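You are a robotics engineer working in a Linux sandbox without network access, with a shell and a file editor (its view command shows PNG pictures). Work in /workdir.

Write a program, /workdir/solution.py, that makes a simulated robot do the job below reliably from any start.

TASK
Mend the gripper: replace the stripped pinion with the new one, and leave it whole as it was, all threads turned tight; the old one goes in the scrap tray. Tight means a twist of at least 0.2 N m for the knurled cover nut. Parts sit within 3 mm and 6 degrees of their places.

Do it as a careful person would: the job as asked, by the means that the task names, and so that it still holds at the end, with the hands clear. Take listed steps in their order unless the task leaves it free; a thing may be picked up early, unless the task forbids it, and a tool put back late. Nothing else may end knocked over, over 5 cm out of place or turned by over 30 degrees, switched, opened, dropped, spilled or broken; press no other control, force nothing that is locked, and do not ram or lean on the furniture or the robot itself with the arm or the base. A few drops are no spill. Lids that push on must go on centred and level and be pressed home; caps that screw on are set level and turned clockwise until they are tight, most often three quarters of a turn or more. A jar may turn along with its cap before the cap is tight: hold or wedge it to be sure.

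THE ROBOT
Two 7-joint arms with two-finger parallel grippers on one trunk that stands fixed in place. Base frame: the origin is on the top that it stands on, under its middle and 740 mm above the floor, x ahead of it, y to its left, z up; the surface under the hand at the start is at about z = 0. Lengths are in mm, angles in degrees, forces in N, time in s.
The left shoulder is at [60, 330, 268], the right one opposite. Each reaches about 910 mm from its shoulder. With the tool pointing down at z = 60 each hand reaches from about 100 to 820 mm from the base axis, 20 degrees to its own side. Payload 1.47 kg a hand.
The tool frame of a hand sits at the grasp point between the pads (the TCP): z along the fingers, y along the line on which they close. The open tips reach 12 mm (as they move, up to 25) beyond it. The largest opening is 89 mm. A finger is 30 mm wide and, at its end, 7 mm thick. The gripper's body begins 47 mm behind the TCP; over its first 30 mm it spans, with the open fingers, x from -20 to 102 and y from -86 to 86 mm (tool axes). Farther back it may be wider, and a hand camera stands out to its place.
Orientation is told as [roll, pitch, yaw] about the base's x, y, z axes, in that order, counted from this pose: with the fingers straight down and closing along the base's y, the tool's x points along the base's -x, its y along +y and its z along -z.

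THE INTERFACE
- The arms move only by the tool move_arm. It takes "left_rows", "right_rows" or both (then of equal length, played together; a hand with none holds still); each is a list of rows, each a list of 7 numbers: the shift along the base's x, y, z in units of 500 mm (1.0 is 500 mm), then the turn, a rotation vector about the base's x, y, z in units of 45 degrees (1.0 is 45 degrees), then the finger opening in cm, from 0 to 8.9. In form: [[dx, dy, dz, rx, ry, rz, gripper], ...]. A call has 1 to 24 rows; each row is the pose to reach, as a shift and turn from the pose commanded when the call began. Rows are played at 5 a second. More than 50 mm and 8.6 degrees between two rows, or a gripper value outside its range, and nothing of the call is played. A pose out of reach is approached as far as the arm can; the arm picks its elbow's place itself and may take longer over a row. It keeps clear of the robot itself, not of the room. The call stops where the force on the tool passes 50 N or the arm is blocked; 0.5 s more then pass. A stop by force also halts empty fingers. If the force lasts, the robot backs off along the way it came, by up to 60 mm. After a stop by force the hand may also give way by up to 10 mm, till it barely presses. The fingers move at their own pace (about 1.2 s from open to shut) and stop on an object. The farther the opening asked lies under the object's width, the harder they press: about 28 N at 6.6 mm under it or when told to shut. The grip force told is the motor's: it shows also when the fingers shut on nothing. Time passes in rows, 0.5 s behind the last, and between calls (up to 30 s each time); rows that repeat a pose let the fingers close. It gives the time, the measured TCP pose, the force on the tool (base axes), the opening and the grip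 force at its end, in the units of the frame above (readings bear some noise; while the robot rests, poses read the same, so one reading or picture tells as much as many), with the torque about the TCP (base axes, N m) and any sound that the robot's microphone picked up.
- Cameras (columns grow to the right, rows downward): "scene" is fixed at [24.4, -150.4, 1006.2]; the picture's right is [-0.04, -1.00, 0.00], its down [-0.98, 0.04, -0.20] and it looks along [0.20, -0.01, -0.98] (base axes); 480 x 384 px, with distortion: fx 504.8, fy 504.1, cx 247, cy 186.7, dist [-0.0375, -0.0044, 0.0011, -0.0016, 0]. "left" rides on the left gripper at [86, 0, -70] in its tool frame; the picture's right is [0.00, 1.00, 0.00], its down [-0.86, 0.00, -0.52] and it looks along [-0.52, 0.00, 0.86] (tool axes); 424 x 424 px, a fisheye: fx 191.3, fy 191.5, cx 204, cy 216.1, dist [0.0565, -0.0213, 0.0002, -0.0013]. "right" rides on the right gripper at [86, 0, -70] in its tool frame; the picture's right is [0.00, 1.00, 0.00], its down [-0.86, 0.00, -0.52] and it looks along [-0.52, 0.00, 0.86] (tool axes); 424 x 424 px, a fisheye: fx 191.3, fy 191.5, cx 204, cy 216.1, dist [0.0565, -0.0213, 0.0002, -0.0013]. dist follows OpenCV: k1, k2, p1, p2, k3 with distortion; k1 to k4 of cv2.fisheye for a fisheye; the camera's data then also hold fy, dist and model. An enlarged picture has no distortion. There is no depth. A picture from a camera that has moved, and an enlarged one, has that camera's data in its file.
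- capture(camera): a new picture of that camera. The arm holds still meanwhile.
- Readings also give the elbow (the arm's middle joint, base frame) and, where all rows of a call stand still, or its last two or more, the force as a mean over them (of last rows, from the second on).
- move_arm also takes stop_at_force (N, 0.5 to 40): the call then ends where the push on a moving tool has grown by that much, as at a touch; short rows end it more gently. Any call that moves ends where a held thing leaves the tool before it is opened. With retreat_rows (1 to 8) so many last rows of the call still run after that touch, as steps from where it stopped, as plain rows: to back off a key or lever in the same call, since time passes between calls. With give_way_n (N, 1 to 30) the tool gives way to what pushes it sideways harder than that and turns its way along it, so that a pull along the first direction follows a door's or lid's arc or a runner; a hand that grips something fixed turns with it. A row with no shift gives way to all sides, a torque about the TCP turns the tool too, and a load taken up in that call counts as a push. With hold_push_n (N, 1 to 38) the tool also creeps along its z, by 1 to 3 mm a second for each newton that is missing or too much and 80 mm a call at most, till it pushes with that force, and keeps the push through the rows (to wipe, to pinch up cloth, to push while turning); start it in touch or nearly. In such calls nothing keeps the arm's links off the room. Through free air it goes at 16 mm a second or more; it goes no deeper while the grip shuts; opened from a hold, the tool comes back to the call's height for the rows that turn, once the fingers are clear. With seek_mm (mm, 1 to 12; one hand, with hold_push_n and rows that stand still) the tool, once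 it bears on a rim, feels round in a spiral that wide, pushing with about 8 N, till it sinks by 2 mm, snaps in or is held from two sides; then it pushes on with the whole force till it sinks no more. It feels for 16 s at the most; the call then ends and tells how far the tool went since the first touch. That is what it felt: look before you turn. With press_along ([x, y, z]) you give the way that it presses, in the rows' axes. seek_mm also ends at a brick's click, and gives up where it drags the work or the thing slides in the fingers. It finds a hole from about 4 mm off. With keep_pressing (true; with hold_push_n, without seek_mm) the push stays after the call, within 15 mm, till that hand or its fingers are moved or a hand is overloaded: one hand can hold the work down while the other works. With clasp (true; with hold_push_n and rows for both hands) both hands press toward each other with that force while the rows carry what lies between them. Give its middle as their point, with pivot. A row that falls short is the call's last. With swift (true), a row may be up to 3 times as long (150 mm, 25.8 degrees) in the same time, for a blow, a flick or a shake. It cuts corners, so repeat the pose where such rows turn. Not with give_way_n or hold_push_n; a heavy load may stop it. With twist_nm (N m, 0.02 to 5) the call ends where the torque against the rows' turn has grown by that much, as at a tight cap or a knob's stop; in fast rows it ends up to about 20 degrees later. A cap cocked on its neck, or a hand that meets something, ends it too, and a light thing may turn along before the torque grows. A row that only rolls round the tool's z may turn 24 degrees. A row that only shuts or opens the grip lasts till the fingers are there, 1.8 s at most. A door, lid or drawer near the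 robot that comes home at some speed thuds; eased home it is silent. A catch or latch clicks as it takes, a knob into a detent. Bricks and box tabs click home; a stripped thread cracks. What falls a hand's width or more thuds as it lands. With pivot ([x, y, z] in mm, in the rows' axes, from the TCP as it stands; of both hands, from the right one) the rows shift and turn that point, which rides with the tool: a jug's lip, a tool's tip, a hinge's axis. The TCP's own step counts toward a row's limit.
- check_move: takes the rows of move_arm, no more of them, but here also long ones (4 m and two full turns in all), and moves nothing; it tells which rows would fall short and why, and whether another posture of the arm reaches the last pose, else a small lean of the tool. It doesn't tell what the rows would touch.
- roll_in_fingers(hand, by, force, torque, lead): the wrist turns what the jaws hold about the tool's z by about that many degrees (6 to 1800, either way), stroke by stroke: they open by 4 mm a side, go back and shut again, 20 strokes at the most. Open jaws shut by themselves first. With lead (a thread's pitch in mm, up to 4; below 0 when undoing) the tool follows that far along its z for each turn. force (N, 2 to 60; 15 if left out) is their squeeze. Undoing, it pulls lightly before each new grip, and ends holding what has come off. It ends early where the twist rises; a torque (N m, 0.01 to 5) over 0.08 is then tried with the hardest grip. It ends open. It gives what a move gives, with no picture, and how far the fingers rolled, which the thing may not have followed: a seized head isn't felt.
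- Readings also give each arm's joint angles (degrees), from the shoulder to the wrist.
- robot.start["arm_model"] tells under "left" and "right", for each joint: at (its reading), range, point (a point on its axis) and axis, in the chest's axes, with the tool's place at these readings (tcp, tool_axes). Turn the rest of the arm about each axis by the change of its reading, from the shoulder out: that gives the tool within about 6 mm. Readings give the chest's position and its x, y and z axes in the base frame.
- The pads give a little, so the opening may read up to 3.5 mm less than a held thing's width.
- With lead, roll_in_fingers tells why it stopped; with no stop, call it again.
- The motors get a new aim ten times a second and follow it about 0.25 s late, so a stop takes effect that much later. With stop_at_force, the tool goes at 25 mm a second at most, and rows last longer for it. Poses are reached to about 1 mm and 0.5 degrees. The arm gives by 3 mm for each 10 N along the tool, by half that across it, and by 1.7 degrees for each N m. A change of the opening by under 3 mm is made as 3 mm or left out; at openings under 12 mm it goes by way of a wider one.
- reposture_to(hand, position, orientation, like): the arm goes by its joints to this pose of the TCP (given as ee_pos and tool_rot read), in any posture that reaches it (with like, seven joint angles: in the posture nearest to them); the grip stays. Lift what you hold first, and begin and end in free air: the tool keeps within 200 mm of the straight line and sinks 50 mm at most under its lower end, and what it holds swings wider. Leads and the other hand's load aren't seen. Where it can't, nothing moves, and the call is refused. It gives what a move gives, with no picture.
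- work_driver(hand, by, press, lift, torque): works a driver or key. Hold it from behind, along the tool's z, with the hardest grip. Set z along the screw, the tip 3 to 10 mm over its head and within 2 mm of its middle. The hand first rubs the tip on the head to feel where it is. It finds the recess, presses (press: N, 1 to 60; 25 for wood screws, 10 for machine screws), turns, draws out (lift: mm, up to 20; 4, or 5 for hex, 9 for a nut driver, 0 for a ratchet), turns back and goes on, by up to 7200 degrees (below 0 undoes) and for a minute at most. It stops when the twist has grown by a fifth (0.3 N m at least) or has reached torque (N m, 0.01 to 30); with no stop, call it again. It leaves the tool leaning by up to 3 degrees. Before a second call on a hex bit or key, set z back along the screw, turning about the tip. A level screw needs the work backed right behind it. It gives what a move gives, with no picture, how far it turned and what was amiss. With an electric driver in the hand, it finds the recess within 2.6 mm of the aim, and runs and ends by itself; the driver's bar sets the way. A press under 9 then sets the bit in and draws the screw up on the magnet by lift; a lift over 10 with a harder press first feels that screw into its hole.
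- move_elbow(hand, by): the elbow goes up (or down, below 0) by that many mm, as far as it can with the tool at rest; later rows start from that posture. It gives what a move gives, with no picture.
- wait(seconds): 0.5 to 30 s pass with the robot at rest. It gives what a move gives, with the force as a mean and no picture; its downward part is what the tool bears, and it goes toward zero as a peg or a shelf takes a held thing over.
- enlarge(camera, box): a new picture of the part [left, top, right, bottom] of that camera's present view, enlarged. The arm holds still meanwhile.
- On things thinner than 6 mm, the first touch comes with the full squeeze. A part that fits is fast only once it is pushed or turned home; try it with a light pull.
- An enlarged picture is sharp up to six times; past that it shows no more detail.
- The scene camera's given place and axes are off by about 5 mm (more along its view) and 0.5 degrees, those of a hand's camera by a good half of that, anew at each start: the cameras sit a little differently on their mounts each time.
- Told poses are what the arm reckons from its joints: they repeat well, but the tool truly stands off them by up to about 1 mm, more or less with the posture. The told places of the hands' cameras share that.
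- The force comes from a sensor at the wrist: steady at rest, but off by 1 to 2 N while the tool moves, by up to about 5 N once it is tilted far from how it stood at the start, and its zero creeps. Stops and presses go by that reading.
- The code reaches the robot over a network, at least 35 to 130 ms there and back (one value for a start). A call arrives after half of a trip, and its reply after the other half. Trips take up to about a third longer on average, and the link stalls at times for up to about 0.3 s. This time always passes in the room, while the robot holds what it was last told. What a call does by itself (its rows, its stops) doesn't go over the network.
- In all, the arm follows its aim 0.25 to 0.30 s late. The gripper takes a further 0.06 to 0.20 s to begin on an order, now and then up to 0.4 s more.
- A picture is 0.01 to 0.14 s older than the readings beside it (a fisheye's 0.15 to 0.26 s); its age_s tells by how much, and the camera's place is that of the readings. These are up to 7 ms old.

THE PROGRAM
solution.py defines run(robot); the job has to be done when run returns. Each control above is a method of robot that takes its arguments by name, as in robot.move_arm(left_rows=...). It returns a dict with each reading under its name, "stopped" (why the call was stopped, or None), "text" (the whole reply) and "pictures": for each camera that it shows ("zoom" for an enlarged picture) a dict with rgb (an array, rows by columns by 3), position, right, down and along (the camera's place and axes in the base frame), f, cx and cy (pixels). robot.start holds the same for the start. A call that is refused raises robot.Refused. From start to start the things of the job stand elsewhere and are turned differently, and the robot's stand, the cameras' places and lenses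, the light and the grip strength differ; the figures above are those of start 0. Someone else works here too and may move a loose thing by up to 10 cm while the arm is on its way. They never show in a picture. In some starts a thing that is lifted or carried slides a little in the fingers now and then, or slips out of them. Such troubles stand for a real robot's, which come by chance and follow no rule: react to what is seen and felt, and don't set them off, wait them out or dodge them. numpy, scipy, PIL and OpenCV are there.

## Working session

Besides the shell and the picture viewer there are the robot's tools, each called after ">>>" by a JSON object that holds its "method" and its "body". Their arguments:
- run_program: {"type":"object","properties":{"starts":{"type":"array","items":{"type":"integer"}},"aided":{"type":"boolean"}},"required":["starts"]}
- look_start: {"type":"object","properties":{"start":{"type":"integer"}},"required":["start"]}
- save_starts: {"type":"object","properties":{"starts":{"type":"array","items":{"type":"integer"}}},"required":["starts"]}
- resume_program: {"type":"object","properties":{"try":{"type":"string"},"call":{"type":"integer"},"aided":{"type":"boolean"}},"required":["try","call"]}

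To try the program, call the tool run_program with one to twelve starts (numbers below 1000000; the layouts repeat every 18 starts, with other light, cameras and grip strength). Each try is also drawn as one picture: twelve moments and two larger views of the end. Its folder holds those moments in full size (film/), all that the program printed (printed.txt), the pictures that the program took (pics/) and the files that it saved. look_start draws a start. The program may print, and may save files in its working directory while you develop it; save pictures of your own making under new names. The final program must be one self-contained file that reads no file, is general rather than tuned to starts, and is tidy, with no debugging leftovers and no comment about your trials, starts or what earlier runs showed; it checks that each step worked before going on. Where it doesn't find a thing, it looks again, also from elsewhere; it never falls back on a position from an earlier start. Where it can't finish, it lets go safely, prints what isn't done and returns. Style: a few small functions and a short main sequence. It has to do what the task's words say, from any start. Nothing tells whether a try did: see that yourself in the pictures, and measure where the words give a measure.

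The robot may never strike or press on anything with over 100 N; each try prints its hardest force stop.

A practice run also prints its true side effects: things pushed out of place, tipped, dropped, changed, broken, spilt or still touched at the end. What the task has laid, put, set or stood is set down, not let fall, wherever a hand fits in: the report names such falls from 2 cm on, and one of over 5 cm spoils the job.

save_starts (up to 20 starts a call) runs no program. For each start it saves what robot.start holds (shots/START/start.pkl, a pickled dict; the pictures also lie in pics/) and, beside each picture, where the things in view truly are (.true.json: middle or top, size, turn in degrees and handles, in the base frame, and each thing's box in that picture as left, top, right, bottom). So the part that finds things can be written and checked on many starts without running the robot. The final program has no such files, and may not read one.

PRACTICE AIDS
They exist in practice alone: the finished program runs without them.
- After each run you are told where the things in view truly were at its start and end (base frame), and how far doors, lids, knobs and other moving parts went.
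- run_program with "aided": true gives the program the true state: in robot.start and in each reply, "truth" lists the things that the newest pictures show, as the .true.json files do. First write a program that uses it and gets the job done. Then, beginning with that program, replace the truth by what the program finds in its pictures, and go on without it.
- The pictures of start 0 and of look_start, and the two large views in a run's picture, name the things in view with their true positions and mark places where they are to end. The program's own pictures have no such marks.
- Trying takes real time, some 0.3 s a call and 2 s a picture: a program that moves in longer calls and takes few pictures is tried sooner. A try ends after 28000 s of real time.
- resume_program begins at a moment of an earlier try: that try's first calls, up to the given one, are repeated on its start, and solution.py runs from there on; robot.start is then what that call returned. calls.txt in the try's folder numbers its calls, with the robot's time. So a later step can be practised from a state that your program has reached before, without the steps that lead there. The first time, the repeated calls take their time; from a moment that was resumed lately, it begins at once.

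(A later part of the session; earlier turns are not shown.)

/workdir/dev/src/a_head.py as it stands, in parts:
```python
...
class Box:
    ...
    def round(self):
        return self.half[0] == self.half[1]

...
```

>>> {"method": "run_program", "body": {"starts": [108,109,110,111,112,113,114,118,121,122,124,125]}}

```text
start 108: the program ran to its end; ended at 868 s after 644 calls; force stops 0; side effects: none; picture: runs/038_start108/film.png
truly, at the start (base frame, mm): gripper jaw middle [298.0, -152.0, 105.0], turned -90.0 degrees; gripper jaw middle [312.0, -208.0, 105.0], turned 90.0 degrees; new pinion middle [329.0, -366.0, 13.0], turned 102.0 degrees; gear cover middle [305.0, -180.0, 91.0], turned -90.0 degrees; knurled cover nut middle [258.0, -180.0, 93.0], turned -90.0 degrees; knurled cover nut middle [352.0, -180.0, 93.0], turned -90.0 degrees; stripped pinion middle [305.0, -180.0, 83.0], turned -90.0 degrees; scrap top [227.0, -1.0, 4.0], turned -79.0 degrees; leaflet middle [520.0, -125.0, 133.0], turned -90.0 degrees; scrap tray middle [227.0, -1.0, 14.0], turned -79.0 degrees
truly, at the end (base frame, mm): gripper jaw middle [298.0, -152.0, 105.0], turned -90.0 degrees; gripper jaw middle [312.0, -208.0, 105.0], turned 90.0 degrees; new pinion middle [305.0, -180.0, 83.0], turned 113.0 degrees; gear cover middle [305.0, -180.0, 91.0], turned -90.0 degrees; knurled cover nut middle [258.0, -180.0, 93.0], turned 171.0 degrees; knurled cover nut middle [352.0, -180.0, 93.0], turned 167.0 degrees; stripped pinion middle [229.0, 0.0, 17.0], turned -105.0 degrees; scrap top [227.0, -1.0, 4.0], turned -79.0 degrees

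start 109: the program ran to its end; ended at 888 s after 647 calls; force stops 0; side effects: none; picture: runs/038_start109/film.png
truly, at the start (base frame, mm): gripper jaw middle [298.0, 48.0, 105.0], turned -90.0 degrees; gripper jaw middle [312.0, -8.0, 105.0], turned 90.0 degrees; new pinion middle [428.0, -300.0, 13.0], turned 108.0 degrees; gear cover middle [305.0, 20.0, 91.0], turned -90.0 degrees; knurled cover nut middle [258.0, 20.0, 93.0], turned -90.0 degrees; knurled cover nut middle [352.0, 20.0, 93.0], turned -90.0 degrees; stripped pinion middle [305.0, 20.0, 83.0], turned -90.0 degrees; scrap top [232.0, 322.0, 4.0], turned -111.0 degrees; leaflet middle [554.0, -18.0, 133.0], turned -80.0 degrees; scrap tray middle [232.0, 322.0, 14.0], turned -111.0 degrees
truly, at the end (base frame, mm): gripper jaw middle [298.0, 48.0, 105.0], turned -90.0 degrees; gripper jaw middle [312.0, -8.0, 105.0], turned 90.0 degrees; new pinion middle [305.0, 20.0, 83.0], turned 90.0 degrees; gear cover middle [305.0, 21.0, 91.0], turned -90.0 degrees; knurled cover nut middle [258.0, 20.0, 93.0], turned 158.0 degrees; knurled cover nut middle [352.0, 20.0, 93.0], turned 152.0 degrees; stripped pinion middle [241.0, 350.0, 17.0], turned 0.0 degrees; scrap top [232.0, 322.0, 4.0], turned -111.0 degrees

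start 110: the program ran to its end; ended at 884 s after 633 calls; force stops 0; side effects: none; picture: runs/038_start110/film.png
truly, at the start (base frame, mm): gripper jaw middle [298.0, -52.0, 105.0], turned -90.0 degrees; gripper jaw middle [312.0, -108.0, 105.0], turned 90.0 degrees; new pinion middle [188.0, -214.0, 13.0], turned 69.0 degrees; gear cover middle [305.0, -80.0, 91.0], turned -90.0 degrees; knurled cover nut middle [258.0, -80.0, 93.0], turned -90.0 degrees; knurled cover nut middle [352.0, -80.0, 93.0], turned -90.0 degrees; stripped pinion middle [305.0, -80.0, 83.0], turned -90.0 degrees; scrap top [228.0, 182.0, 4.0], turned -69.0 degrees; leaflet middle [559.0, -22.0, 133.0], turned -87.0 degrees; scrap tray middle [228.0, 182.0, 14.0], turned -69.0 degrees
truly, at the end (base frame, mm): gripper jaw middle [298.0, -52.0, 105.0], turned -90.0 degrees; gripper jaw middle [312.0, -108.0, 105.0], turned 90.0 degrees; new pinion middle [305.0, -80.0, 83.0], turned 42.0 degrees; gear cover middle [305.0, -81.0, 91.0], turned -90.0 degrees; knurled cover nut middle [258.0, -80.0, 93.0], turned 159.0 degrees; knurled cover nut middle [352.0, -80.0, 93.0], turned 177.0 degrees; stripped pinion middle [227.0, 178.0, 17.0], turned -46.0 degrees; scrap top [228.0, 182.0, 4.0], turned -69.0 degrees

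start 111: the program ran to its end; ended at 787 s after 636 calls; force stops 0; side effects: gr nut1 is still touched; picture: runs/038_start111/film.png
truly, at the start (base frame, mm): gripper jaw middle [348.0, -102.0, 105.0], turned -90.0 degrees; gripper jaw middle [362.0, -158.0, 105.0], turned 90.0 degrees; new pinion middle [171.0, -173.0, 13.0], turned 30.0 degrees; gear cover middle [355.0, -130.0, 91.0], turned -90.0 degrees; knurled cover nut middle [308.0, -130.0, 93.0], turned -90.0 degrees; knurled cover nut middle [402.0, -130.0, 93.0], turned -90.0 degrees; stripped pinion middle [355.0, -130.0, 83.0], turned -90.0 degrees; scrap top [520.0, 120.0, 4.0], turned -100.0 degrees; scrap tray middle [520.0, 120.0, 14.0], turned -100.0 degrees; leaflet middle [586.0, -210.0, 133.0], turned -103.0 degrees
truly, at the end (base frame, mm): gripper jaw middle [348.0, -102.0, 105.0], turned -90.0 degrees; gripper jaw middle [362.0, -158.0, 105.0], turned 90.0 degrees; new pinion middle [355.0, -130.0, 83.0], turned 0.0 degrees; gear cover middle [356.0, -129.0, 91.0], turned -90.0 degrees; knurled cover nut middle [308.0, -130.0, 93.0], turned 172.0 degrees; knurled cover nut middle [332.0, 76.0, 66.0], turned -59.0 degrees; stripped pinion middle [522.0, 118.0, 17.0], turned -89.0 degrees; scrap top [521.0, 120.0, 4.0], turned -100.0 degrees; scrap tray middle [521.0, 120.0, 14.0], turned -100.0 degrees; leaflet middle [586.0, -210.0, 133.0], turned -103.0 degrees
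the nut slipped out of the fingers
Stopped: -8.997756630724977 is not a number from -8.88889 to 8.88889. Not done: fit nuts, check tray
The left hand could not be taken away: -8.997756630724977 is not a number from -8.88889 to 8.88889

start 112: the program ran to its end; ended at 1216 s after 1192 calls; force stops 0; side effects: none; picture: runs/038_start112/film.png
truly, at the start (base frame, mm): gripper jaw middle [198.0, -202.0, 105.0], turned -90.0 degrees; gripper jaw middle [212.0, -258.0, 105.0], turned 90.0 degrees; new pinion middle [404.0, -409.0, 13.0], turned -155.0 degrees; gear cover middle [205.0, -230.0, 91.0], turned -90.0 degrees; knurled cover nut middle [158.0, -230.0, 93.0], turned -90.0 degrees; knurled cover nut middle [252.0, -230.0, 93.0], turned -90.0 degrees; stripped pinion middle [205.0, -230.0, 83.0], turned -90.0 degrees; scrap top [136.0, -84.0, 4.0], turned -74.0 degrees; leaflet middle [480.0, -136.0, 133.0], turned -85.0 degrees; scrap tray middle [136.0, -84.0, 14.0], turned -74.0 degrees
truly, at the end (base frame, mm): gripper jaw middle [198.0, -202.0, 105.0], turned -90.0 degrees; gripper jaw middle [212.0, -258.0, 105.0], turned 90.0 degrees; new pinion middle [205.0, -230.0, 83.0], turned 23.0 degrees; gear cover middle [205.0, -230.0, 91.0], turned 90.0 degrees; knurled cover nut middle [158.0, -230.0, 93.0], turned -96.0 degrees; knurled cover nut middle [252.0, -230.0, 93.0], turned 172.0 degrees; stripped pinion middle [145.0, -92.0, 17.0], turned -90.0 degrees; scrap top [136.0, -84.0, 4.0], turned -74.0 degrees
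the cover slipped out of the fingers
the cover slipped out of the fingers
the cover slipped out of the fingers
the cover slipped out of the fingers

start 113: the program ran to its end; ended at 868 s after 665 calls; force stops 0; side effects: none; picture: runs/038_start113/film.png
truly, at the start (base frame, mm): gripper jaw middle [248.0, -2.0, 105.0], turned -90.0 degrees; gripper jaw middle [262.0, -58.0, 105.0], turned 90.0 degrees; new pinion middle [112.0, -169.0, 13.0], turned -113.0 degrees; gear cover middle [255.0, -30.0, 91.0], turned -90.0 degrees; knurled cover nut middle [208.0, -30.0, 93.0], turned -90.0 degrees; knurled cover nut middle [302.0, -30.0, 93.0], turned -90.0 degrees; stripped pinion middle [255.0, -30.0, 83.0], turned -90.0 degrees; scrap top [204.0, 147.0, 4.0], turned 164.0 degrees; leaflet middle [495.0, -42.0, 133.0], turned -94.0 degrees; scrap tray middle [204.0, 147.0, 14.0], turned 164.0 degrees
truly, at the end (base frame, mm): gripper jaw middle [247.0, -2.0, 105.0], turned -90.0 degrees; gripper jaw middle [263.0, -58.0, 105.0], turned 90.0 degrees; new pinion middle [255.0, -30.0, 83.0], turned -112.0 degrees; gear cover middle [255.0, -30.0, 91.0], turned -90.0 degrees; knurled cover nut middle [208.0, -30.0, 93.0], turned 159.0 degrees; knurled cover nut middle [302.0, -30.0, 93.0], turned 134.0 degrees; stripped pinion middle [199.0, 138.0, 17.0], turned -111.0 degrees; scrap top [204.0, 147.0, 4.0], turned 164.0 degrees

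start 114: the program ran to its end; ended at 866 s after 648 calls; force stops 0; side effects: none; picture: runs/038_start114/film.png
truly, at the start (base frame, mm): gripper jaw middle [198.0, -152.0, 105.0], turned -90.0 degrees; gripper jaw middle [212.0, -208.0, 105.0], turned 90.0 degrees; new pinion middle [142.0, -54.0, 13.0], turned -109.0 degrees; gear cover middle [205.0, -180.0, 91.0], turned -90.0 degrees; knurled cover nut middle [158.0, -180.0, 93.0], turned -90.0 degrees; knurled cover nut middle [252.0, -180.0, 93.0], turned -90.0 degrees; stripped pinion middle [205.0, -180.0, 83.0], turned -90.0 degrees; scrap top [227.0, 104.0, 4.0], turned -90.0 degrees; leaflet middle [464.0, -243.0, 133.0], turned -91.0 degrees; scrap tray middle [227.0, 104.0, 14.0], turned -90.0 degrees
truly, at the end (base frame, mm): gripper jaw middle [198.0, -152.0, 105.0], turned -90.0 degrees; gripper jaw middle [212.0, -208.0, 105.0], turned 90.0 degrees; new pinion middle [205.0, -180.0, 83.0], turned 157.0 degrees; gear cover middle [204.0, -180.0, 91.0], turned -90.0 degrees; knurled cover nut middle [158.0, -180.0, 93.0], turned 179.0 degrees; knurled cover nut middle [252.0, -180.0, 93.0], turned 164.0 degrees; stripped pinion middle [229.0, 103.0, 17.0], turned -60.0 degrees; scrap top [227.0, 104.0, 4.0], turned -90.0 degrees
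the cover slipped out of the fingers

start 118: the program ran to its end; ended at 842 s after 624 calls; force stops 0; side effects: none; picture: runs/038_start118/film.png
truly, at the start (base frame, mm): gripper jaw middle [283.0, -74.0, 105.0], turned -45.0 degrees; gripper jaw middle [333.0, -103.0, 105.0], turned 135.0 degrees; new pinion middle [289.0, -204.0, 13.0], turned -40.0 degrees; gear cover middle [308.0, -88.0, 91.0], turned -45.0 degrees; knurled cover nut middle [274.0, -122.0, 93.0], turned -45.0 degrees; knurled cover nut middle [341.0, -55.0, 93.0], turned -45.0 degrees; stripped pinion middle [308.0, -88.0, 83.0], turned -45.0 degrees; scrap top [174.0, 135.0, 4.0], turned -22.0 degrees; leaflet middle [552.0, 27.0, 133.0], turned -40.0 degrees; scrap tray middle [174.0, 135.0, 14.0], turned -22.0 degrees
truly, at the end (base frame, mm): gripper jaw middle [283.0, -74.0, 105.0], turned -45.0 degrees; gripper jaw middle [333.0, -103.0, 105.0], turned 135.0 degrees; new pinion middle [307.0, -88.0, 83.0], turned 45.0 degrees; gear cover middle [307.0, -88.0, 91.0], turned -45.0 degrees; knurled cover nut middle [274.0, -122.0, 93.0], turned 55.0 degrees; knurled cover nut middle [341.0, -55.0, 93.0], turned 51.0 degrees; stripped pinion middle [175.0, 133.0, 17.0], turned -60.0 degrees; scrap top [174.0, 135.0, 4.0], turned -22.0 degrees; leaflet middle [552.0, 27.0, 133.0], turned -40.0 degrees; scrap tray middle [174.0, 135.0, 14.0], turned -22.0 degrees
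the nut slipped out of the fingers

start 121: the program ran to its end; ended at 911 s after 666 calls; force stops 0; side effects: none; picture: runs/038_start121/film.png
truly, at the start (base frame, mm): gripper jaw middle [283.0, -74.0, 105.0], turned -45.0 degrees; gripper jaw middle [333.0, -103.0, 105.0], turned 135.0 degrees; new pinion middle [470.0, -236.0, 13.0], turned 134.0 degrees; gear cover middle [308.0, -88.0, 91.0], turned -45.0 degrees; knurled cover nut middle [274.0, -122.0, 93.0], turned -45.0 degrees; knurled cover nut middle [341.0, -55.0, 93.0], turned -45.0 degrees; stripped pinion middle [308.0, -88.0, 83.0], turned -45.0 degrees; scrap top [155.0, 110.0, 4.0], turned -49.0 degrees; leaflet middle [562.0, 15.0, 133.0], turned -54.0 degrees; scrap tray middle [155.0, 110.0, 14.0], turned -49.0 degrees
truly, at the end (base frame, mm): gripper jaw middle [282.0, -74.0, 105.0], turned -45.0 degrees; gripper jaw middle [333.0, -103.0, 105.0], turned 135.0 degrees; new pinion middle [308.0, -88.0, 83.0], turned 110.0 degrees; gear cover middle [308.0, -88.0, 91.0], turned -45.0 degrees; knurled cover nut middle [274.0, -122.0, 93.0], turned -103.0 degrees; knurled cover nut middle [341.0, -55.0, 93.0], turned 131.0 degrees; stripped pinion middle [173.0, 96.0, 17.0], turned -61.0 degrees; scrap top [155.0, 110.0, 4.0], turned -49.0 degrees; leaflet middle [562.0, 15.0, 133.0], turned -54.0 degrees; scrap tray middle [155.0, 110.0, 14.0], turned -49.0 degrees
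the nut slipped out of the fingers

start 122: the program ran to its end; ended at 91 s after 88 calls; force stops 0; side effects: none; picture: runs/038_start122/film.png
truly, at the start (base frame, mm): gripper jaw middle [248.0, -202.0, 105.0], turned -90.0 degrees; gripper jaw middle [262.0, -258.0, 105.0], turned 90.0 degrees; new pinion middle [129.0, -232.0, 13.0], turned 9.0 degrees; gear cover middle [255.0, -230.0, 91.0], turned -90.0 degrees; knurled cover nut middle [208.0, -230.0, 93.0], turned -90.0 degrees; knurled cover nut middle [302.0, -230.0, 93.0], turned -90.0 degrees; stripped pinion middle [255.0, -230.0, 83.0], turned -90.0 degrees; scrap top [343.0, 35.0, 4.0], turned -103.0 degrees; leaflet middle [485.0, -335.0, 133.0], turned -89.0 degrees; scrap tray middle [343.0, 35.0, 14.0], turned -103.0 degrees
truly, at the end (base frame, mm): gripper jaw middle [248.0, -202.0, 105.0], turned -90.0 degrees; gripper jaw middle [262.0, -258.0, 105.0], turned 90.0 degrees; new pinion middle [129.0, -232.0, 13.0], turned 9.0 degrees; gear cover middle [255.0, -230.0, 91.0], turned -90.0 degrees; knurled cover nut middle [208.0, -230.0, 93.0], turned -90.0 degrees; knurled cover nut middle [302.0, -230.0, 93.0], turned -90.0 degrees; stripped pinion middle [255.0, -230.0, 83.0], turned -90.0 degrees; scrap top [343.0, 35.0, 4.0], turned -103.0 degrees; scrap tray middle [343.0, 35.0, 14.0], turned -103.0 degrees
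Stopped: the nut cannot be turned. Not done: take off nuts, take off cover, scrap old pinion, fit new pinion, fit cover, fit nuts, check tray

start 124: the program ran to its end; ended at 919 s after 682 calls; force stops 0; side effects: none; picture: runs/038_start124/film.png
truly, at the start (base frame, mm): gripper jaw middle [248.0, -2.0, 105.0], turned -90.0 degrees; gripper jaw middle [262.0, -58.0, 105.0], turned 90.0 degrees; new pinion middle [285.0, -145.0, 13.0], turned -150.0 degrees; gear cover middle [255.0, -30.0, 91.0], turned -90.0 degrees; knurled cover nut middle [208.0, -30.0, 93.0], turned -90.0 degrees; knurled cover nut middle [302.0, -30.0, 93.0], turned -90.0 degrees; stripped pinion middle [255.0, -30.0, 83.0], turned -90.0 degrees; scrap top [175.0, 126.0, 4.0], turned -59.0 degrees; leaflet middle [504.0, -35.0, 133.0], turned -90.0 degrees; scrap tray middle [175.0, 126.0, 14.0], turned -59.0 degrees
truly, at the end (base frame, mm): gripper jaw middle [248.0, -2.0, 105.0], turned -90.0 degrees; gripper jaw middle [262.0, -58.0, 105.0], turned 90.0 degrees; new pinion middle [255.0, -30.0, 83.0], turned -158.0 degrees; gear cover middle [256.0, -30.0, 91.0], turned -90.0 degrees; knurled cover nut middle [208.0, -30.0, 93.0], turned 179.0 degrees; knurled cover nut middle [302.0, -30.0, 93.0], turned -170.0 degrees; stripped pinion middle [174.0, 125.0, 17.0], turned -90.0 degrees; scrap top [175.0, 126.0, 4.0], turned -59.0 degrees
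the nut slipped out of the fingers
the nut slipped out of the fingers

start 125: the program ran to its end; ended at 1014 s after 764 calls; force stops 0; side effects: none; picture: runs/038_start125/film.png
truly, at the start (base frame, mm): gripper jaw middle [248.0, -102.0, 105.0], turned -90.0 degrees; gripper jaw middle [262.0, -158.0, 105.0], turned 90.0 degrees; new pinion middle [116.0, -142.0, 13.0], turned -38.0 degrees; gear cover middle [255.0, -130.0, 91.0], turned -90.0 degrees; knurled cover nut middle [208.0, -130.0, 93.0], turned -90.0 degrees; knurled cover nut middle [302.0, -130.0, 93.0], turned -90.0 degrees; stripped pinion middle [255.0, -130.0, 83.0], turned -90.0 degrees; scrap top [355.0, -31.0, 4.0], turned 94.0 degrees; scrap tray middle [355.0, -31.0, 14.0], turned 94.0 degrees; leaflet middle [530.0, -189.0, 133.0], turned -89.0 degrees
truly, at the end (base frame, mm): gripper jaw middle [248.0, -102.0, 105.0], turned -90.0 degrees; gripper jaw middle [262.0, -158.0, 105.0], turned 90.0 degrees; new pinion middle [255.0, -130.0, 83.0], turned -44.0 degrees; gear cover middle [255.0, -130.0, 91.0], turned -90.0 degrees; knurled cover nut middle [208.0, -130.0, 93.0], turned 69.0 degrees; knurled cover nut middle [302.0, -130.0, 93.0], turned 171.0 degrees; stripped pinion middle [355.0, -20.0, 17.0], turned -75.0 degrees; scrap top [355.0, -31.0, 4.0], turned 94.0 degrees
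```

```bash
cd /workdir; echo == 122; cut -c1-330 runs/038_start122/log.txt | grep -v '^ *File\|^    ' | tail -48
```

```text
== 122
  [32 l n1 o60 ] t=37.1 [252.6, -230.2, 230.0] r=[-0.1, -0.1, 148.8] w=60.0 g=0.0 F=[0.2, -0.2, 0.0] Tz=0.01 J=[70, 24, 1, 85, 0, 71, 40] j7=40.1 E=[116, 172, 514]
  [37 l n21 o60 ] t=43.4 [252.3, -230.9, 200.3] r=[0.1, -0.1, -135.8] w=60.0 g=0.1 F=[0.2, -0.2, -0.1] Tz=0.0 J=[78, 25, -9, 88, 4, 67, 113] j7=112.7 E=[103, 164, 511]
  [39 l n1 o60 ] t=44.3 [253.9, -230.8, 200.0] r=[0.1, 0.0, -135.9] w=60.0 g=0.0 F=[0.1, -0.1, 0.1] Tz=0.01 J=[78, 25, -9, 88, 4, 67, 112] j7=112.5 E=[104, 163, 511]
FIT fit001 closed gearbox guess [ 253.  -230.5  101. ] 90.0 -> [ 253.72 -230.07  101.38] 89.93 score 0.72 
FIT fit002 closed gearbox guess [ 253.  -230.5  101. ] 90.0 -> [ 254.5  -230.65  101.53] 89.73 score 0.69 
FIT fit003 closed gearbox guess [ 253.  -230.5  101. ] 90.0 -> [ 255.34 -230.12  101.32] 89.94 score 0.72 
FIT fit004 closed gearbox guess [ 253.  -230.5  101. ] 90.0 -> [ 255.24 -229.14  101.31] 89.86 score 0.68 
CAL [ 0.04  0.37  0.83 -0.04  0.04 -0.06] [ 254.63 -229.82  101.  ] 89.93 tray [343.06  36.25  14.  ] leaflet [ 485.62 -336.9   119.14]
NOTICED new pinion None [ 126.63 -230.82   26.  ]
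==== STEP take_off_nuts
  [42 l n1 o36 ] t=50.9 [253.8, -230.9, 200.0] r=[0.1, 0.0, -135.9] w=36.0 g=0.1 F=[-0.1, -0.2, -0.1] Tz=0.01 J=[78, 25, -9, 88, 4, 67, 112] j7=112.5 E=[104, 163, 511]
  [45 l n21 o36 ] t=56.5 [207.7, -229.1, 200.2] r=[0.2, 0.0, 179.7] w=36.0 g=0.2 F=[0.5, 0.1, -0.1] Tz=-0.02 J=[76, 22, 0, 93, 0, 65, 75] j7=74.8 E=[100, 177, 520]
  [47 l n1 o36 ] t=57.4 [207.6, -229.5, 199.9] r=[0.2, 0.1, -179.9] w=36.0 g=0.0 F=[0.0, 0.2, 0.0] Tz=0.01 J=[76, 22, 0, 93, 0, 65, 75] j7=75.2 E=[100, 177, 520]
FIT fit005 nut guess [ 207.63 -229.76  101.  ] 89.93 -> [ 207.37 -229.71  101.  ] 93.35 score 0.57 
FIT fit006 nut guess [ 207.37 -229.71  101.  ] 93.35 -> [ 205.45 -229.67  101.  ] 93.35 score 0.25 
  [52 l n21 o36 ] t=64.2 [207.1, -229.8, 165.7] r=[-0.6, 0.1, -177.0] w=36.0 g=0.1 F=[0.3, -0.2, -0.1] Tz=0.0 J=[76, 24, -1, 95, 0, 61, 78] j7=78.3 E=[102, 167, 513]
  [54 l n1 o36 ] t=65.1 [208.6, -230.0, 165.1] r=[0.3, -0.2, -176.2] w=36.0 g=0.0 F=[0.3, -0.2, 0.1] Tz=0.0 J=[76, 24, -1, 96, 1, 60, 78] j7=78.5 E=[102, 169, 515]
FIT fit007 nut guess [ 207.37 -229.71  101.  ] 93.35 -> [ 207.56 -229.54  101.  ] 87.2 score 0.57 
FIT fit008 nut guess [ 207.56 -229.54  101.  ] 87.2 -> [ 207.36 -229.57  101.  ] 87.2 score 0.27 
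  [57 l n1 o36 ] t=67.2 [207.0, -229.8, 146.4] r=[0.1, 0.3, -176.8] w=36.0 g=0.1 F=[0.2, -0.1, 0.2] Tz=0.01 J=[76, 25, -1, 97, 0, 57, 78] j7=78.5 E=[102, 164, 511]
  [58 l n8 o36 {'stop_at_force': 6}] t=69.4 [207.5, -229.3, 114.9] r=[-0.4, 0.0, -176.8] w=36.0 g=0.0 F=[0.2, 0.1, 0.0] Tz=0.0 J=[76, 28, 0, 99, 0, 54, 78] j7=78.4 E=[106, 153, 503]
  [60 l n10 o36 ] t=72.2 [207.9, -229.1, 114.3] r=[-0.1, 0.0, -50.3] w=36.0 g=0.1 F=[0.0, -0.1, -0.2] Tz=0.0 J=[43, 34, 39, 98, -24, 57, -140] j7=-139.7 E=[181, 173, 490]
  [61 l n1 o36 ] t=73.0 [207.3, -229.8, 116.1] r=[-0.1, 0.0, -50.1] w=36.0 g=0.0 F=[0.0, -0.1, -0.3] Tz=0.0 J=[43, 33, 39, 98, -24, 57, -140] j7=-139.5 E=[180, 173, 490]
  [62 check] left hand would fall short: row 4, 5, 6, 7, 8, 9, 10, 11, 12, 13 (row 4: the arm would meet the other arm; short by 0.0 mm and 14.0 degrees; another posture of the arm reaches the last pose)
  [63 check] left hand would fall short: row 4, 5, 6, 7, 8, 9, 10, 11, 12, 13 (row 4: the arm would meet the other arm; short by 0.0 mm and 17.0 degrees; another posture of the arm reaches the last pose)
  [64 check] left hand would fall short: row 4, 5, 6, 7, 8, 9, 10, 11, 12, 13 (row 4: the arm would meet the other arm; short by 0.0 mm and 12.0 degrees; another posture of the arm reaches the last pose)
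  [65 check] left hand would fall short: row 4, 5, 6, 7, 8, 9, 10, 11, 12 (row 4: the arm would meet the other arm; short by 0.0 mm and 14.0 degrees; another posture of the arm reaches the last pose)
  [66 check] left hand would fall short: row 4, 5, 6, 7, 8, 9, 10, 11 (row 4: the arm would meet the other arm; short by 0.0 mm and 18.0 degrees; another posture of the arm reaches the last pose)
  [67 check] left hand would fall short: row 4, 5, 6, 7, 8, 9, 10, 11 (row 4: the arm would meet the other arm; short by 0.0 mm and 12.0 degrees; another posture of the arm reaches the last pose)
  [68 check] left hand would fall short: row 4, 5, 6, 7, 8, 9, 10 (row 4: the arm would meet the other arm; short by 0.0 mm and 14.0 degrees; another posture of the arm reaches the last pose)
  [69 check] left hand would fall short: row 4, 5, 6, 7, 8, 9 (row 4: the arm would meet the other arm; short by 0.0 mm and 18.0 degrees; another posture of the arm reaches the last pose)
  [70 check] left hand would fall short: row 4, 5, 6, 7, 8, 9 (row 4: the arm would meet the other arm; short by 0.0 mm and 11.0 degrees; another posture of the arm reaches the last pose)
  [71 check] left hand would fall short: row 4, 5, 6, 7, 8 (row 4: the arm would meet the other arm; short by 0.0 mm and 14.0 degrees; another posture of the arm reaches the last pose)
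  [72 check] left hand would fall short: row 4, 5, 6, 7 (row 4: the arm would meet the other arm; short by 0.0 mm and 19.0 degrees; another posture of the arm reaches the last pose)
  [73 check] left hand would fall short: row 4, 5, 6, 7 (row 4: the arm would meet the other arm; short by 0.0 mm and 10.0 degrees; another posture of the arm reaches the last pose)
  [74 check] left hand would fall short: row 4, 5, 6 (row 4: the arm would meet the other arm; short by 0.0 mm and 14.0 degrees; another posture of the arm reaches the last pose)
  [75 check] left hand would fall short: row 4, 5, 6 (row 4: the arm would meet the other arm; short by 0.0 mm and 4.0 degrees; another posture of the arm reaches the last pose)
  [76 check] left hand would fall short: row 4, 5 (row 4: the arm would meet the other arm; short by 0.0 mm and 8.0 degrees; another posture of the arm reaches the last pose)
  [77 check] left hand would fall short: row 4 (row 4: the arm would meet the other arm; short by 0.0 mm and 13.0 degrees; another posture of the arm reaches the last pose)
  [79 l n1 o0 ] t=75.7 [207.7, -229.5, 116.0] r=[-0.1, 0.0, -50.0] w=26.1 g=27.8 F=[0.7, 0.8, 0.1] Tz=0.0 J=[43, 33, 39, 98, -24, 57, -139] j7=-139.4 E=[180, 173, 490]
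Traceback (most recent call last):
<run_path>.Trouble: the nut cannot be turned

  [80 l n1 o36 ] t=76.7 [207.6, -229.5, 115.9] r=[-0.1, 0.0, -50.0] w=36.0 g=0.0 F=[0.1, 0.0, 0.0] Tz=0.0 J=[43, 33, 39, 98, -24, 57, -140] j7=-139.5 E=[180, 173, 490]
  [83 l n24 o36 ] t=86.1 [409.6, 23.3, 278.7] r=[-0.1, -0.1, 64.7] w=36.0 g=0.0 F=[0.1, -0.3, 0.1] Tz=0.0 J=[23, -3, 18, 111, 1, 71, -75] j7=-74.7 E=[87, 301, 563]
  [84 l n1 o0 ] t=87.2 [409.6, 22.8, 278.6] r=[-0.1, -0.2, 64.6] w=36.0 g=0.1 F=[0.0, 0.0, 0.0] Tz=0.0 J=[23, -2, 18, 111, 1, 71, -75] j7=-74.6 E=[88, 301, 563]
  [86 l n9 o36 ] t=89.7 [424.6, 226.9, 400.2] r=[-0.2, 0.3, 90.3] w=36.0 g=0.1 F=[0.1, 0.1, 0.0] Tz=0.01 J=[11, -18, 4, 107, 1, 91, -75] j7=-75.1 E=[21, 334, 563]
  [88 l n1 o36 ] t=90.6 [426.5, 226.5, 400.1] r=[0.2, -0.2, 89.8] w=36.0 g=0.1 F=[0.1, 0.1, 0.2] Tz=0.0 J=[11, -17, 4, 106, 1, 91, -75] j7=-75.4 E=[24, 333, 564]
```

```bash
cd /workdir; echo == 111; awk '/SLIPPED/{f=1} f' runs/038_start111/log.txt | cut -c1-230 | awk '/LYING/{g=1} g || /SLIPPED|DENSEST|NOTICED/' | head -60
```

```text
== 111
SLIPPED nut [378.6  23.2  73.7 184.4  -0. ]
NOTICED nut [378.6  23.2  15. ] [311.66  52.6   15.  ]
DENSEST [311.66  52.6   10.  ] [0.76 0.76 0.77 0.75]
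LYING lie047 nut centre [312.01  51.9    8.28] tilt 176.5 axis [ 0.05 -0.03 -1.  ] yaw -57.26 low -0.0 shares [0.85 0.85 0.86 0.85] [-231.78 -194.11 -278.33] 
  [590 l n24 o36 ] t=754.0 [379.0, 57.4, 72.5] r=[0.0, 34.4, 135.7] w=35.8 g=0.0 F=[-0.2, -0.1, 0.5] Tz=0.02 J=[2, 7, 36, 139, -177, -1, 169] j7=168.7 E=[139, 296, 553]
  [592 l n18 o36 ] t=758.3 [344.8, 95.1, 52.6] r=[0.3, 60.1, 52.7] w=35.8 g=0.1 F=[0.1, -0.1, 0.8] Tz=0.01 J=[-24, 63, 42, 102, -164, -58, 49] j7=49.4 E=[329, 413, 364]
  [594 l n1 o36 ] t=759.1 [346.0, 94.1, 52.7] r=[0.2, 60.0, 52.8] w=35.8 g=0.1 F=[0.0, 0.2, 0.6] Tz=0.03 J=[-24, 63, 41, 102, -163, -58, 48] j7=48.5 E=[329, 410, 366]
  [595 l n1 o36 ] t=759.9 [333.5, 81.7, 42.9] r=[-1.0, 60.2, 51.6] w=35.8 g=0.1 F=[0.0, 0.3, 0.9] Tz=0.05 J=[-21, 62, 38, 104, -159, -56, 44] j7=43.9 E=[332, 399, 368]
  [596 l n8 o36 {'stop_at_force': 6}] t=762.1 [319.0, 59.9, 27.5] r=[0.5, 60.0, 52.9] w=35.8 g=0.1 F=[0.2, 0.2, 0.8] Tz=0.01 J=[-17, 63, 35, 105, -155, -53, 41] j7=41.4 E=[337, 382, 364]
  [597 l n1 o0 ] t=763.3 [319.1, 60.0, 27.5] r=[0.5, 60.0, 52.9] w=25.9 g=27.7 F=[0.3, 0.2, 1.2] Tz=0.01 J=[-17, 63, 35, 105, -155, -53, 41] j7=41.4 E=[337, 382, 364]
  [598 l n8 o0 {'stop_at_force': 8}] t=765.5 [318.8, 60.0, 35.9] r=[-0.3, 59.7, 52.6] w=25.9 g=27.8 F=[0.1, 0.3, 0.4] Tz=0.04 J=[-18, 61, 36, 107, -154, -52, 41] j7=41.3 E=[334, 384, 372]
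  [599 l n12 o0 {'stop_at_force': 12}] t=768.5 [342.7, 90.8, 58.6] r=[0.5, 59.9, 52.9] w=25.6 g=27.6 F=[0.0, 0.2, 0.4] Tz=0.03 J=[-19, 58, 34, 104, -155, -60, 42] j7=42.0 E=[328, 390, 384]
  [602 l n24 o0 ] t=774.5 [317.7, 69.0, 78.1] r=[-0.5, 21.7, 41.4] w=25.6 g=27.9 F=[-0.3, 0.0, 0.1] Tz=0.04 J=[14, 27, 18, 114, -163, -47, 59] j7=59.2 E=[229, 271, 506]
  [604 l n13 o0 ] t=777.8 [314.0, 65.5, 73.4] r=[0.3, -39.9, 29.9] w=25.6 g=27.9 F=[-0.3, -0.2, -0.4] Tz=0.02 J=[124, 52, -66, 118, -169, -41, 88] j7=88.4 E=[-36, 99, 430]
  [605 check] left hand would fall short: row 10, 11, 12, 13, 14, 15, 16, 17, 18, 19, 20, 21, 22, 23, 24 (row 10: joint 1, 5 at its end (1 is at the shoulder); short by 1.0 mm and 4.0 degrees; another posture of th
  [606 check] left hand would fall short: row 1 (row 1: the arm would meet the robot's body; short by 38.0 mm and 253.0 degrees; another posture of the arm reaches the last pose)
  [607 check] left hand would fall short: row 1, 22, 23, 24 (row 1: the arm would meet the robot's body; short by 38.0 mm and 253.0 degrees; another posture of the arm reaches the last pose)
  [608 check] left hand would fall short: row 3, 4, 5 (row 3: joint 1, 5 at its end (1 is at the shoulder); short by 3.0 mm and 72.0 degrees; another posture of the arm reaches the last pose)
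  [609 check] left hand would fall short: row 6, 7, 8, 9, 10, 11, 12, 13, 14, 15, 16 (row 6: joint 1, 5 at its end (1 is at the shoulder); short by 3.0 mm and 19.0 degrees; another posture of the arm reaches the la
  [610 check] left hand would fall short: row 3, 4, 5 (row 3: joint 1, 5 at its end (1 is at the shoulder); short by 8.0 mm and 72.0 degrees; another posture of the arm reaches the last pose)
  [611 check] left hand would fall short: row 2, 3, 4, 5 (row 2: joint 1, 5 at its end (1 is at the shoulder); short by 1.0 mm and 4.0 degrees; another posture of the arm reaches the last pose)
  [612 check] left hand would fall short: row 5, 6, 7, 8, 9, 10, 11, 12, 13, 14, 15 (row 5: joint 1, 5 at its end (1 is at the shoulder); short by 1.0 mm and 4.0 degrees; another posture of the arm reaches the last
  [613 check] left hand would fall short: row 3, 4, 5 (row 3: joint 1, 5 at its end (1 is at the shoulder); short by 8.0 mm and 78.0 degrees; another posture of the arm reaches the last pose)
Traceback (most recent call last):
  File "solution.py", line 1532, in run
    steps[0](bench)
    ~~~~~~~~^^^^^^^
  File "solution.py", line 1503, in fit_nuts
    if not all([fit_nut(bench, nut) for nut in bench.nuts]):
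                ~~~~~~~^^^^^^^^^^^^
  File "solution.py", line 1463, in fit_nut
    carry(bench, hand, nut, to_stud)
    ~~~~~^^^^^^^^^^^^^^^^^^^^^^^^^^^
  File "solution.py", line 1245, in carry
    set_aside(bench, hand)
    ~~~~~~~~~^^^^^^^^^^^^^
  File "solution.py", line 1292, in set_aside
    goal = hover_over(bench, hand, free_spots(bench, hands or [hand], hand.pose.place), LOW)
  File "solution.py", line 1265, in hover_over
    return travel(bench, hand, chain.from_iterable(stops), height, but)
  File "solution.py", line 922, in travel
    verdict = hand.check([*route, near, goal])
  File "solution.py", line 634, in check
    return self.robot.check_move(**self.rows(path))['text']
           ~~~~~~~~~~~~~~~~~~~~~^^^^^^^^^^^^^^^^^^^
  File "solution.py", line 1555, in call
    d = getattr(self._r, name)(**kw)
Refused: -8.997756630724977 is not a number from -8.88889 to 8.88889

  [615 check] left hand would fall short: row 20, 21, 22, 23, 24 (row 20: joint 1, 5 at its end (1 is at the shoulder); short by 3.0 mm and 27.0 degrees; another posture of the arm reaches the last pose)
  [616 check] left hand would fall short: row 11, 12, 13, 14, 15, 16, 17, 18, 19, 20, 21, 22, 23, 24 (row 11: joint 1, 5 at its end (1 is at the shoulder); short by 3.0 mm and 4.0 degrees; another posture of the ar
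  [617 check] left hand would fall short: row 4, 5, 6, 7, 8, 9, 10, 11, 12, 13, 14, 15, 16, 17, 18, 19, 20, 21, 22, 23, 24 (row 4: joint 1, 5 at its end (1 is at the shoulder); short by 3.0 mm and 20.0 degrees; ano
  [618 check] left hand would fall short: row 20, 21, 22, 23, 24 (row 20: joint 1, 5 at its end (1 is at the shoulder); short by 3.0 mm and 18.0 degrees; another posture of the arm reaches the last pose)
  [619 check] left hand would fall short: row 12, 13, 14, 15, 16, 17, 18, 19, 20, 21, 22, 23, 24 (row 12: joint 1, 5 at its end (1 is at the shoulder); short by 3.0 mm and 5.0 degrees; another posture of the arm re
  [620 check] left hand would fall short: row 4, 5, 6, 7, 8, 9, 10, 11, 12, 13, 14, 15, 16, 17, 18, 19, 20, 21, 22, 23, 24 (row 4: joint 1, 5 at its end (1 is at the shoulder); short by 2.0 mm and 12.0 degrees; ano
```

```bash
cd /workdir/dev; cat > t19.py <<'EOF'
import re, glob, numpy as np
from scipy.spatial.transform import Rotation as R
rows = []
for f in sorted(glob.glob('/workdir/runs/03[4-8]_start*/log.txt')):
    for l in open(f):
        m = re.match(r'\s+\[(\d+) ([lr]) .*? t=\S+ \[(.*?)\] r=\[(.*?)\].*? J=\[(.*?)\]', l)
        if m:
            p, r, J = (np.array(eval(m[k])) for k in (3, 4, 5))
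            S = np.array([60, 330 if m[2] == 'l' else -330, 268])
            s = R.from_euler('xyz', r, degrees=True).inv().apply(S - p)
            a, b = np.hypot(*s[:2]) - 76, s[2] - 247
            d = np.hypot(a, b)
            est = np.degrees(np.arctan2(a, b) - np.arccos(np.clip((349**2 + d*d - 298**2) / (2*349*d), -1, 1))) - 12
            rows.append((f[14:-8], int(m[1]), r[1], est, d, *J))
A = np.array([r[2:] for r in rows]); up = abs(A[:, 0]) < 4
plain = up & (abs(A[:, 5]) < 6) & (abs(A[:, 7]) < 6)
print('upright', up.sum(), 'est min', A[up, 1].min(), 'err pct', np.percentile((A[:, 1] - A[:, 8])[plain], [0, 1, 50, 99, 100]).round(1))
for lo, hi in ((-90, -10), (-10, 0), (0, 5), (5, 10), (10, 15), (15, 25), (25, 40), (40, 200)):
    k = ~up & (A[:, 1] >= lo) & (A[:, 1] < hi)
    if k.any(): print(lo, hi, k.sum(), '|J5|', np.percentile(abs(A[k, 7]), [50, 90, 100]), 'J6', np.percentile(A[k, 8], [0, 10, 50]), '|J3|', np.percentile(abs(A[k, 5]), [50, 90, 100]))
last = None
for r in rows:
    flipped = abs(r[9]) > 110 or r[10] < 0
    if flipped and last != r[0]: print(r[0], r[1], np.round(r[2:], 0))
    last = r[0] if flipped else None
EOF
python3 t19.py; cd /workdir; for s in 112 114 118 121 124 125; do echo "== $s"; grep -E 'LYING|DENSEST|SLIPPED|NOTICED|STEP|Refused|passed its limit|blocked' runs/038_start$s/log.txt | cut -c1-170; echo "failed checks: $(grep -c ' check\]' runs/038_start$s/log.txt)"; done
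```

```text
upright 10276 est min 21.758635332684563 err pct [-0.6 -0.1  0.6  1.3  2.1]
-90 -10 28 |J5| [157.5 175.  177. ] J6 [-1.   5.7 22. ] |J3| [ 13.  102.8 112. ]
-10 0 11 |J5| [ 67. 171. 176.] J6 [-19. -16.  -9.] |J3| [65. 84. 84.]
0 5 8 |J5| [ 52.5  99.6 171. ] J6 [-19.   -3.6   8. ] |J3| [19.  63.9 66. ]
5 10 18 |J5| [ 42. 102. 102.] J6 [ 6.  6. 13.] |J3| [ 19. 111. 111.]
10 15 14 |J5| [29.  60.1 97. ] J6 [11.  11.3 14. ] |J3| [ 53.5  76.1 110. ]
15 25 32 |J5| [ 45. 150. 152.] J6 [-49.  -39.8  22.5] |J3| [ 21.   63.9 106. ]
25 40 42 |J5| [ 53. 137. 169.] J6 [-47.  -39.   39.5] |J3| [13.5 83.1 85. ]
40 200 201 |J5| [ 25.  64. 164.] J6 [-60.  47.  72.] |J3| [ 15.  76. 108.]
034_start28 997 [  60.  -37.  272.   80.   -3.   -5.  136. -152.   15.  157.]
034_start28 1085 [  40.  -29.  238.   97.    6.  -23.  139. -155.    5.  162.]
035_start35 1112 [  60.  -31.   80.   73.  -52.  -24.  176. -134.   10.  118.]
035_start35 1574 [  60.   23.  343.  -20.   60.   49.  105. -152.  -40.   58.]
035_start35 1650 [  60.   -0.  282.  -38.   67.   68.  121. -176.  -19.   86.]
037_start66 669 [ 40.  -3. 207. 114. -31. -71. 166. -18.  -3. -33.]
037_start66 676 [  13.   36.  154.   64.   -4.  -24.  149. -159.  -33.   87.]
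037_start71 1301 [  60.  -36.  274.   21.   -1.    8.  138. -142.   20.  151.]
038_start111 590 [  34.  -23.  220.    2.    7.   36.  139. -177.   -1.  169.]
== 112
==== STEP survey
NOTICED new pinion None [ 404.74 -412.29   26.  ]
==== STEP take_off_nuts
==== STEP take_off_cover
SLIPPED cover [405.  169.6 329.8  29.8   0. ]
SLIPPED cover [403.9 175.9 193.6  32.9  -0. ]
==== STEP scrap_old_pinion
==== STEP fit_new_pinion
DENSEST [ 317.75 -193.19    5.  ] [0.75 0.76 0.74 0.72]
LYING lie032 new pinion centre [ 315.06 -194.39   14.06] tilt 3.47 axis [-0.06  0.01  1.  ] yaw -44.84 low 0.0 shares [0.89 0.89 0.91 0.91] [-582.53 -425.53 -380.05] 
==== STEP fit_cover
SLIPPED cover [404.2 168.8 250.  210.   -0. ]
SLIPPED cover [404.7 169.6 323.3 209.   -0. ]
==== STEP fit_nuts
==== STEP check_tray
failed checks: 275
== 114
==== STEP survey
NOTICED new pinion None [141.53 -53.64  26.  ]
==== STEP take_off_nuts
==== STEP take_off_cover
==== STEP scrap_old_pinion
==== STEP fit_new_pinion
==== STEP fit_cover
SLIPPED cover [ 292.3 -132.6  140.   157.5   -0. ]
==== STEP fit_nuts
==== STEP check_tray
failed checks: 0
== 118
==== STEP survey
NOTICED new pinion None [ 288.96 -207.23   26.  ]
==== STEP take_off_nuts
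==== STEP take_off_cover
==== STEP scrap_old_pinion
==== STEP fit_new_pinion
==== STEP fit_cover
==== STEP fit_nuts
SLIPPED nut [152.7 -94.2  68.4  36.1  -0. ]
==== STEP check_tray
failed checks: 0
== 121
==== STEP survey
NOTICED new pinion None [ 470.5  -238.72   26.  ]
==== STEP take_off_nuts
SLIPPED nut [341.  -56.  137.3 280.7  -0. ]
==== STEP take_off_cover
==== STEP scrap_old_pinion
==== STEP fit_new_pinion
==== STEP fit_cover
==== STEP fit_nuts
==== STEP check_tray
failed checks: 0
== 124
==== STEP survey
NOTICED new pinion None [ 286.08 -149.1    26.  ]
==== STEP take_off_nuts
SLIPPED nut [  95.2 -149.6   69.4  120.1   -0. ]
==== STEP take_off_cover
==== STEP scrap_old_pinion
==== STEP fit_new_pinion
==== STEP fit_cover
==== STEP fit_nuts
SLIPPED nut [302.9 -29.5 130.1 176.2  -0. ]
==== STEP check_tray
failed checks: 0
== 125
==== STEP survey
NOTICED new pinion None [ 112.06 -142.39   26.  ]
==== STEP take_off_nuts
==== STEP take_off_cover
==== STEP scrap_old_pinion
==== STEP fit_new_pinion
DENSEST [ 255.17 -131.17   85.  ] [0.96 0.96 0.93 0.97]
LYING lie029 new pinion centre [ 255.3  -130.74   89.04] tilt 1.98 axis [ 0.02 -0.03  1.  ] yaw 71.69 low 75.42 shares [0.79 0.82 0.77 0.78] [-423.97 -384.86 -404.99] 
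==== STEP fit_cover
==== STEP fit_nuts
==== STEP check_tray
failed checks: 0
```

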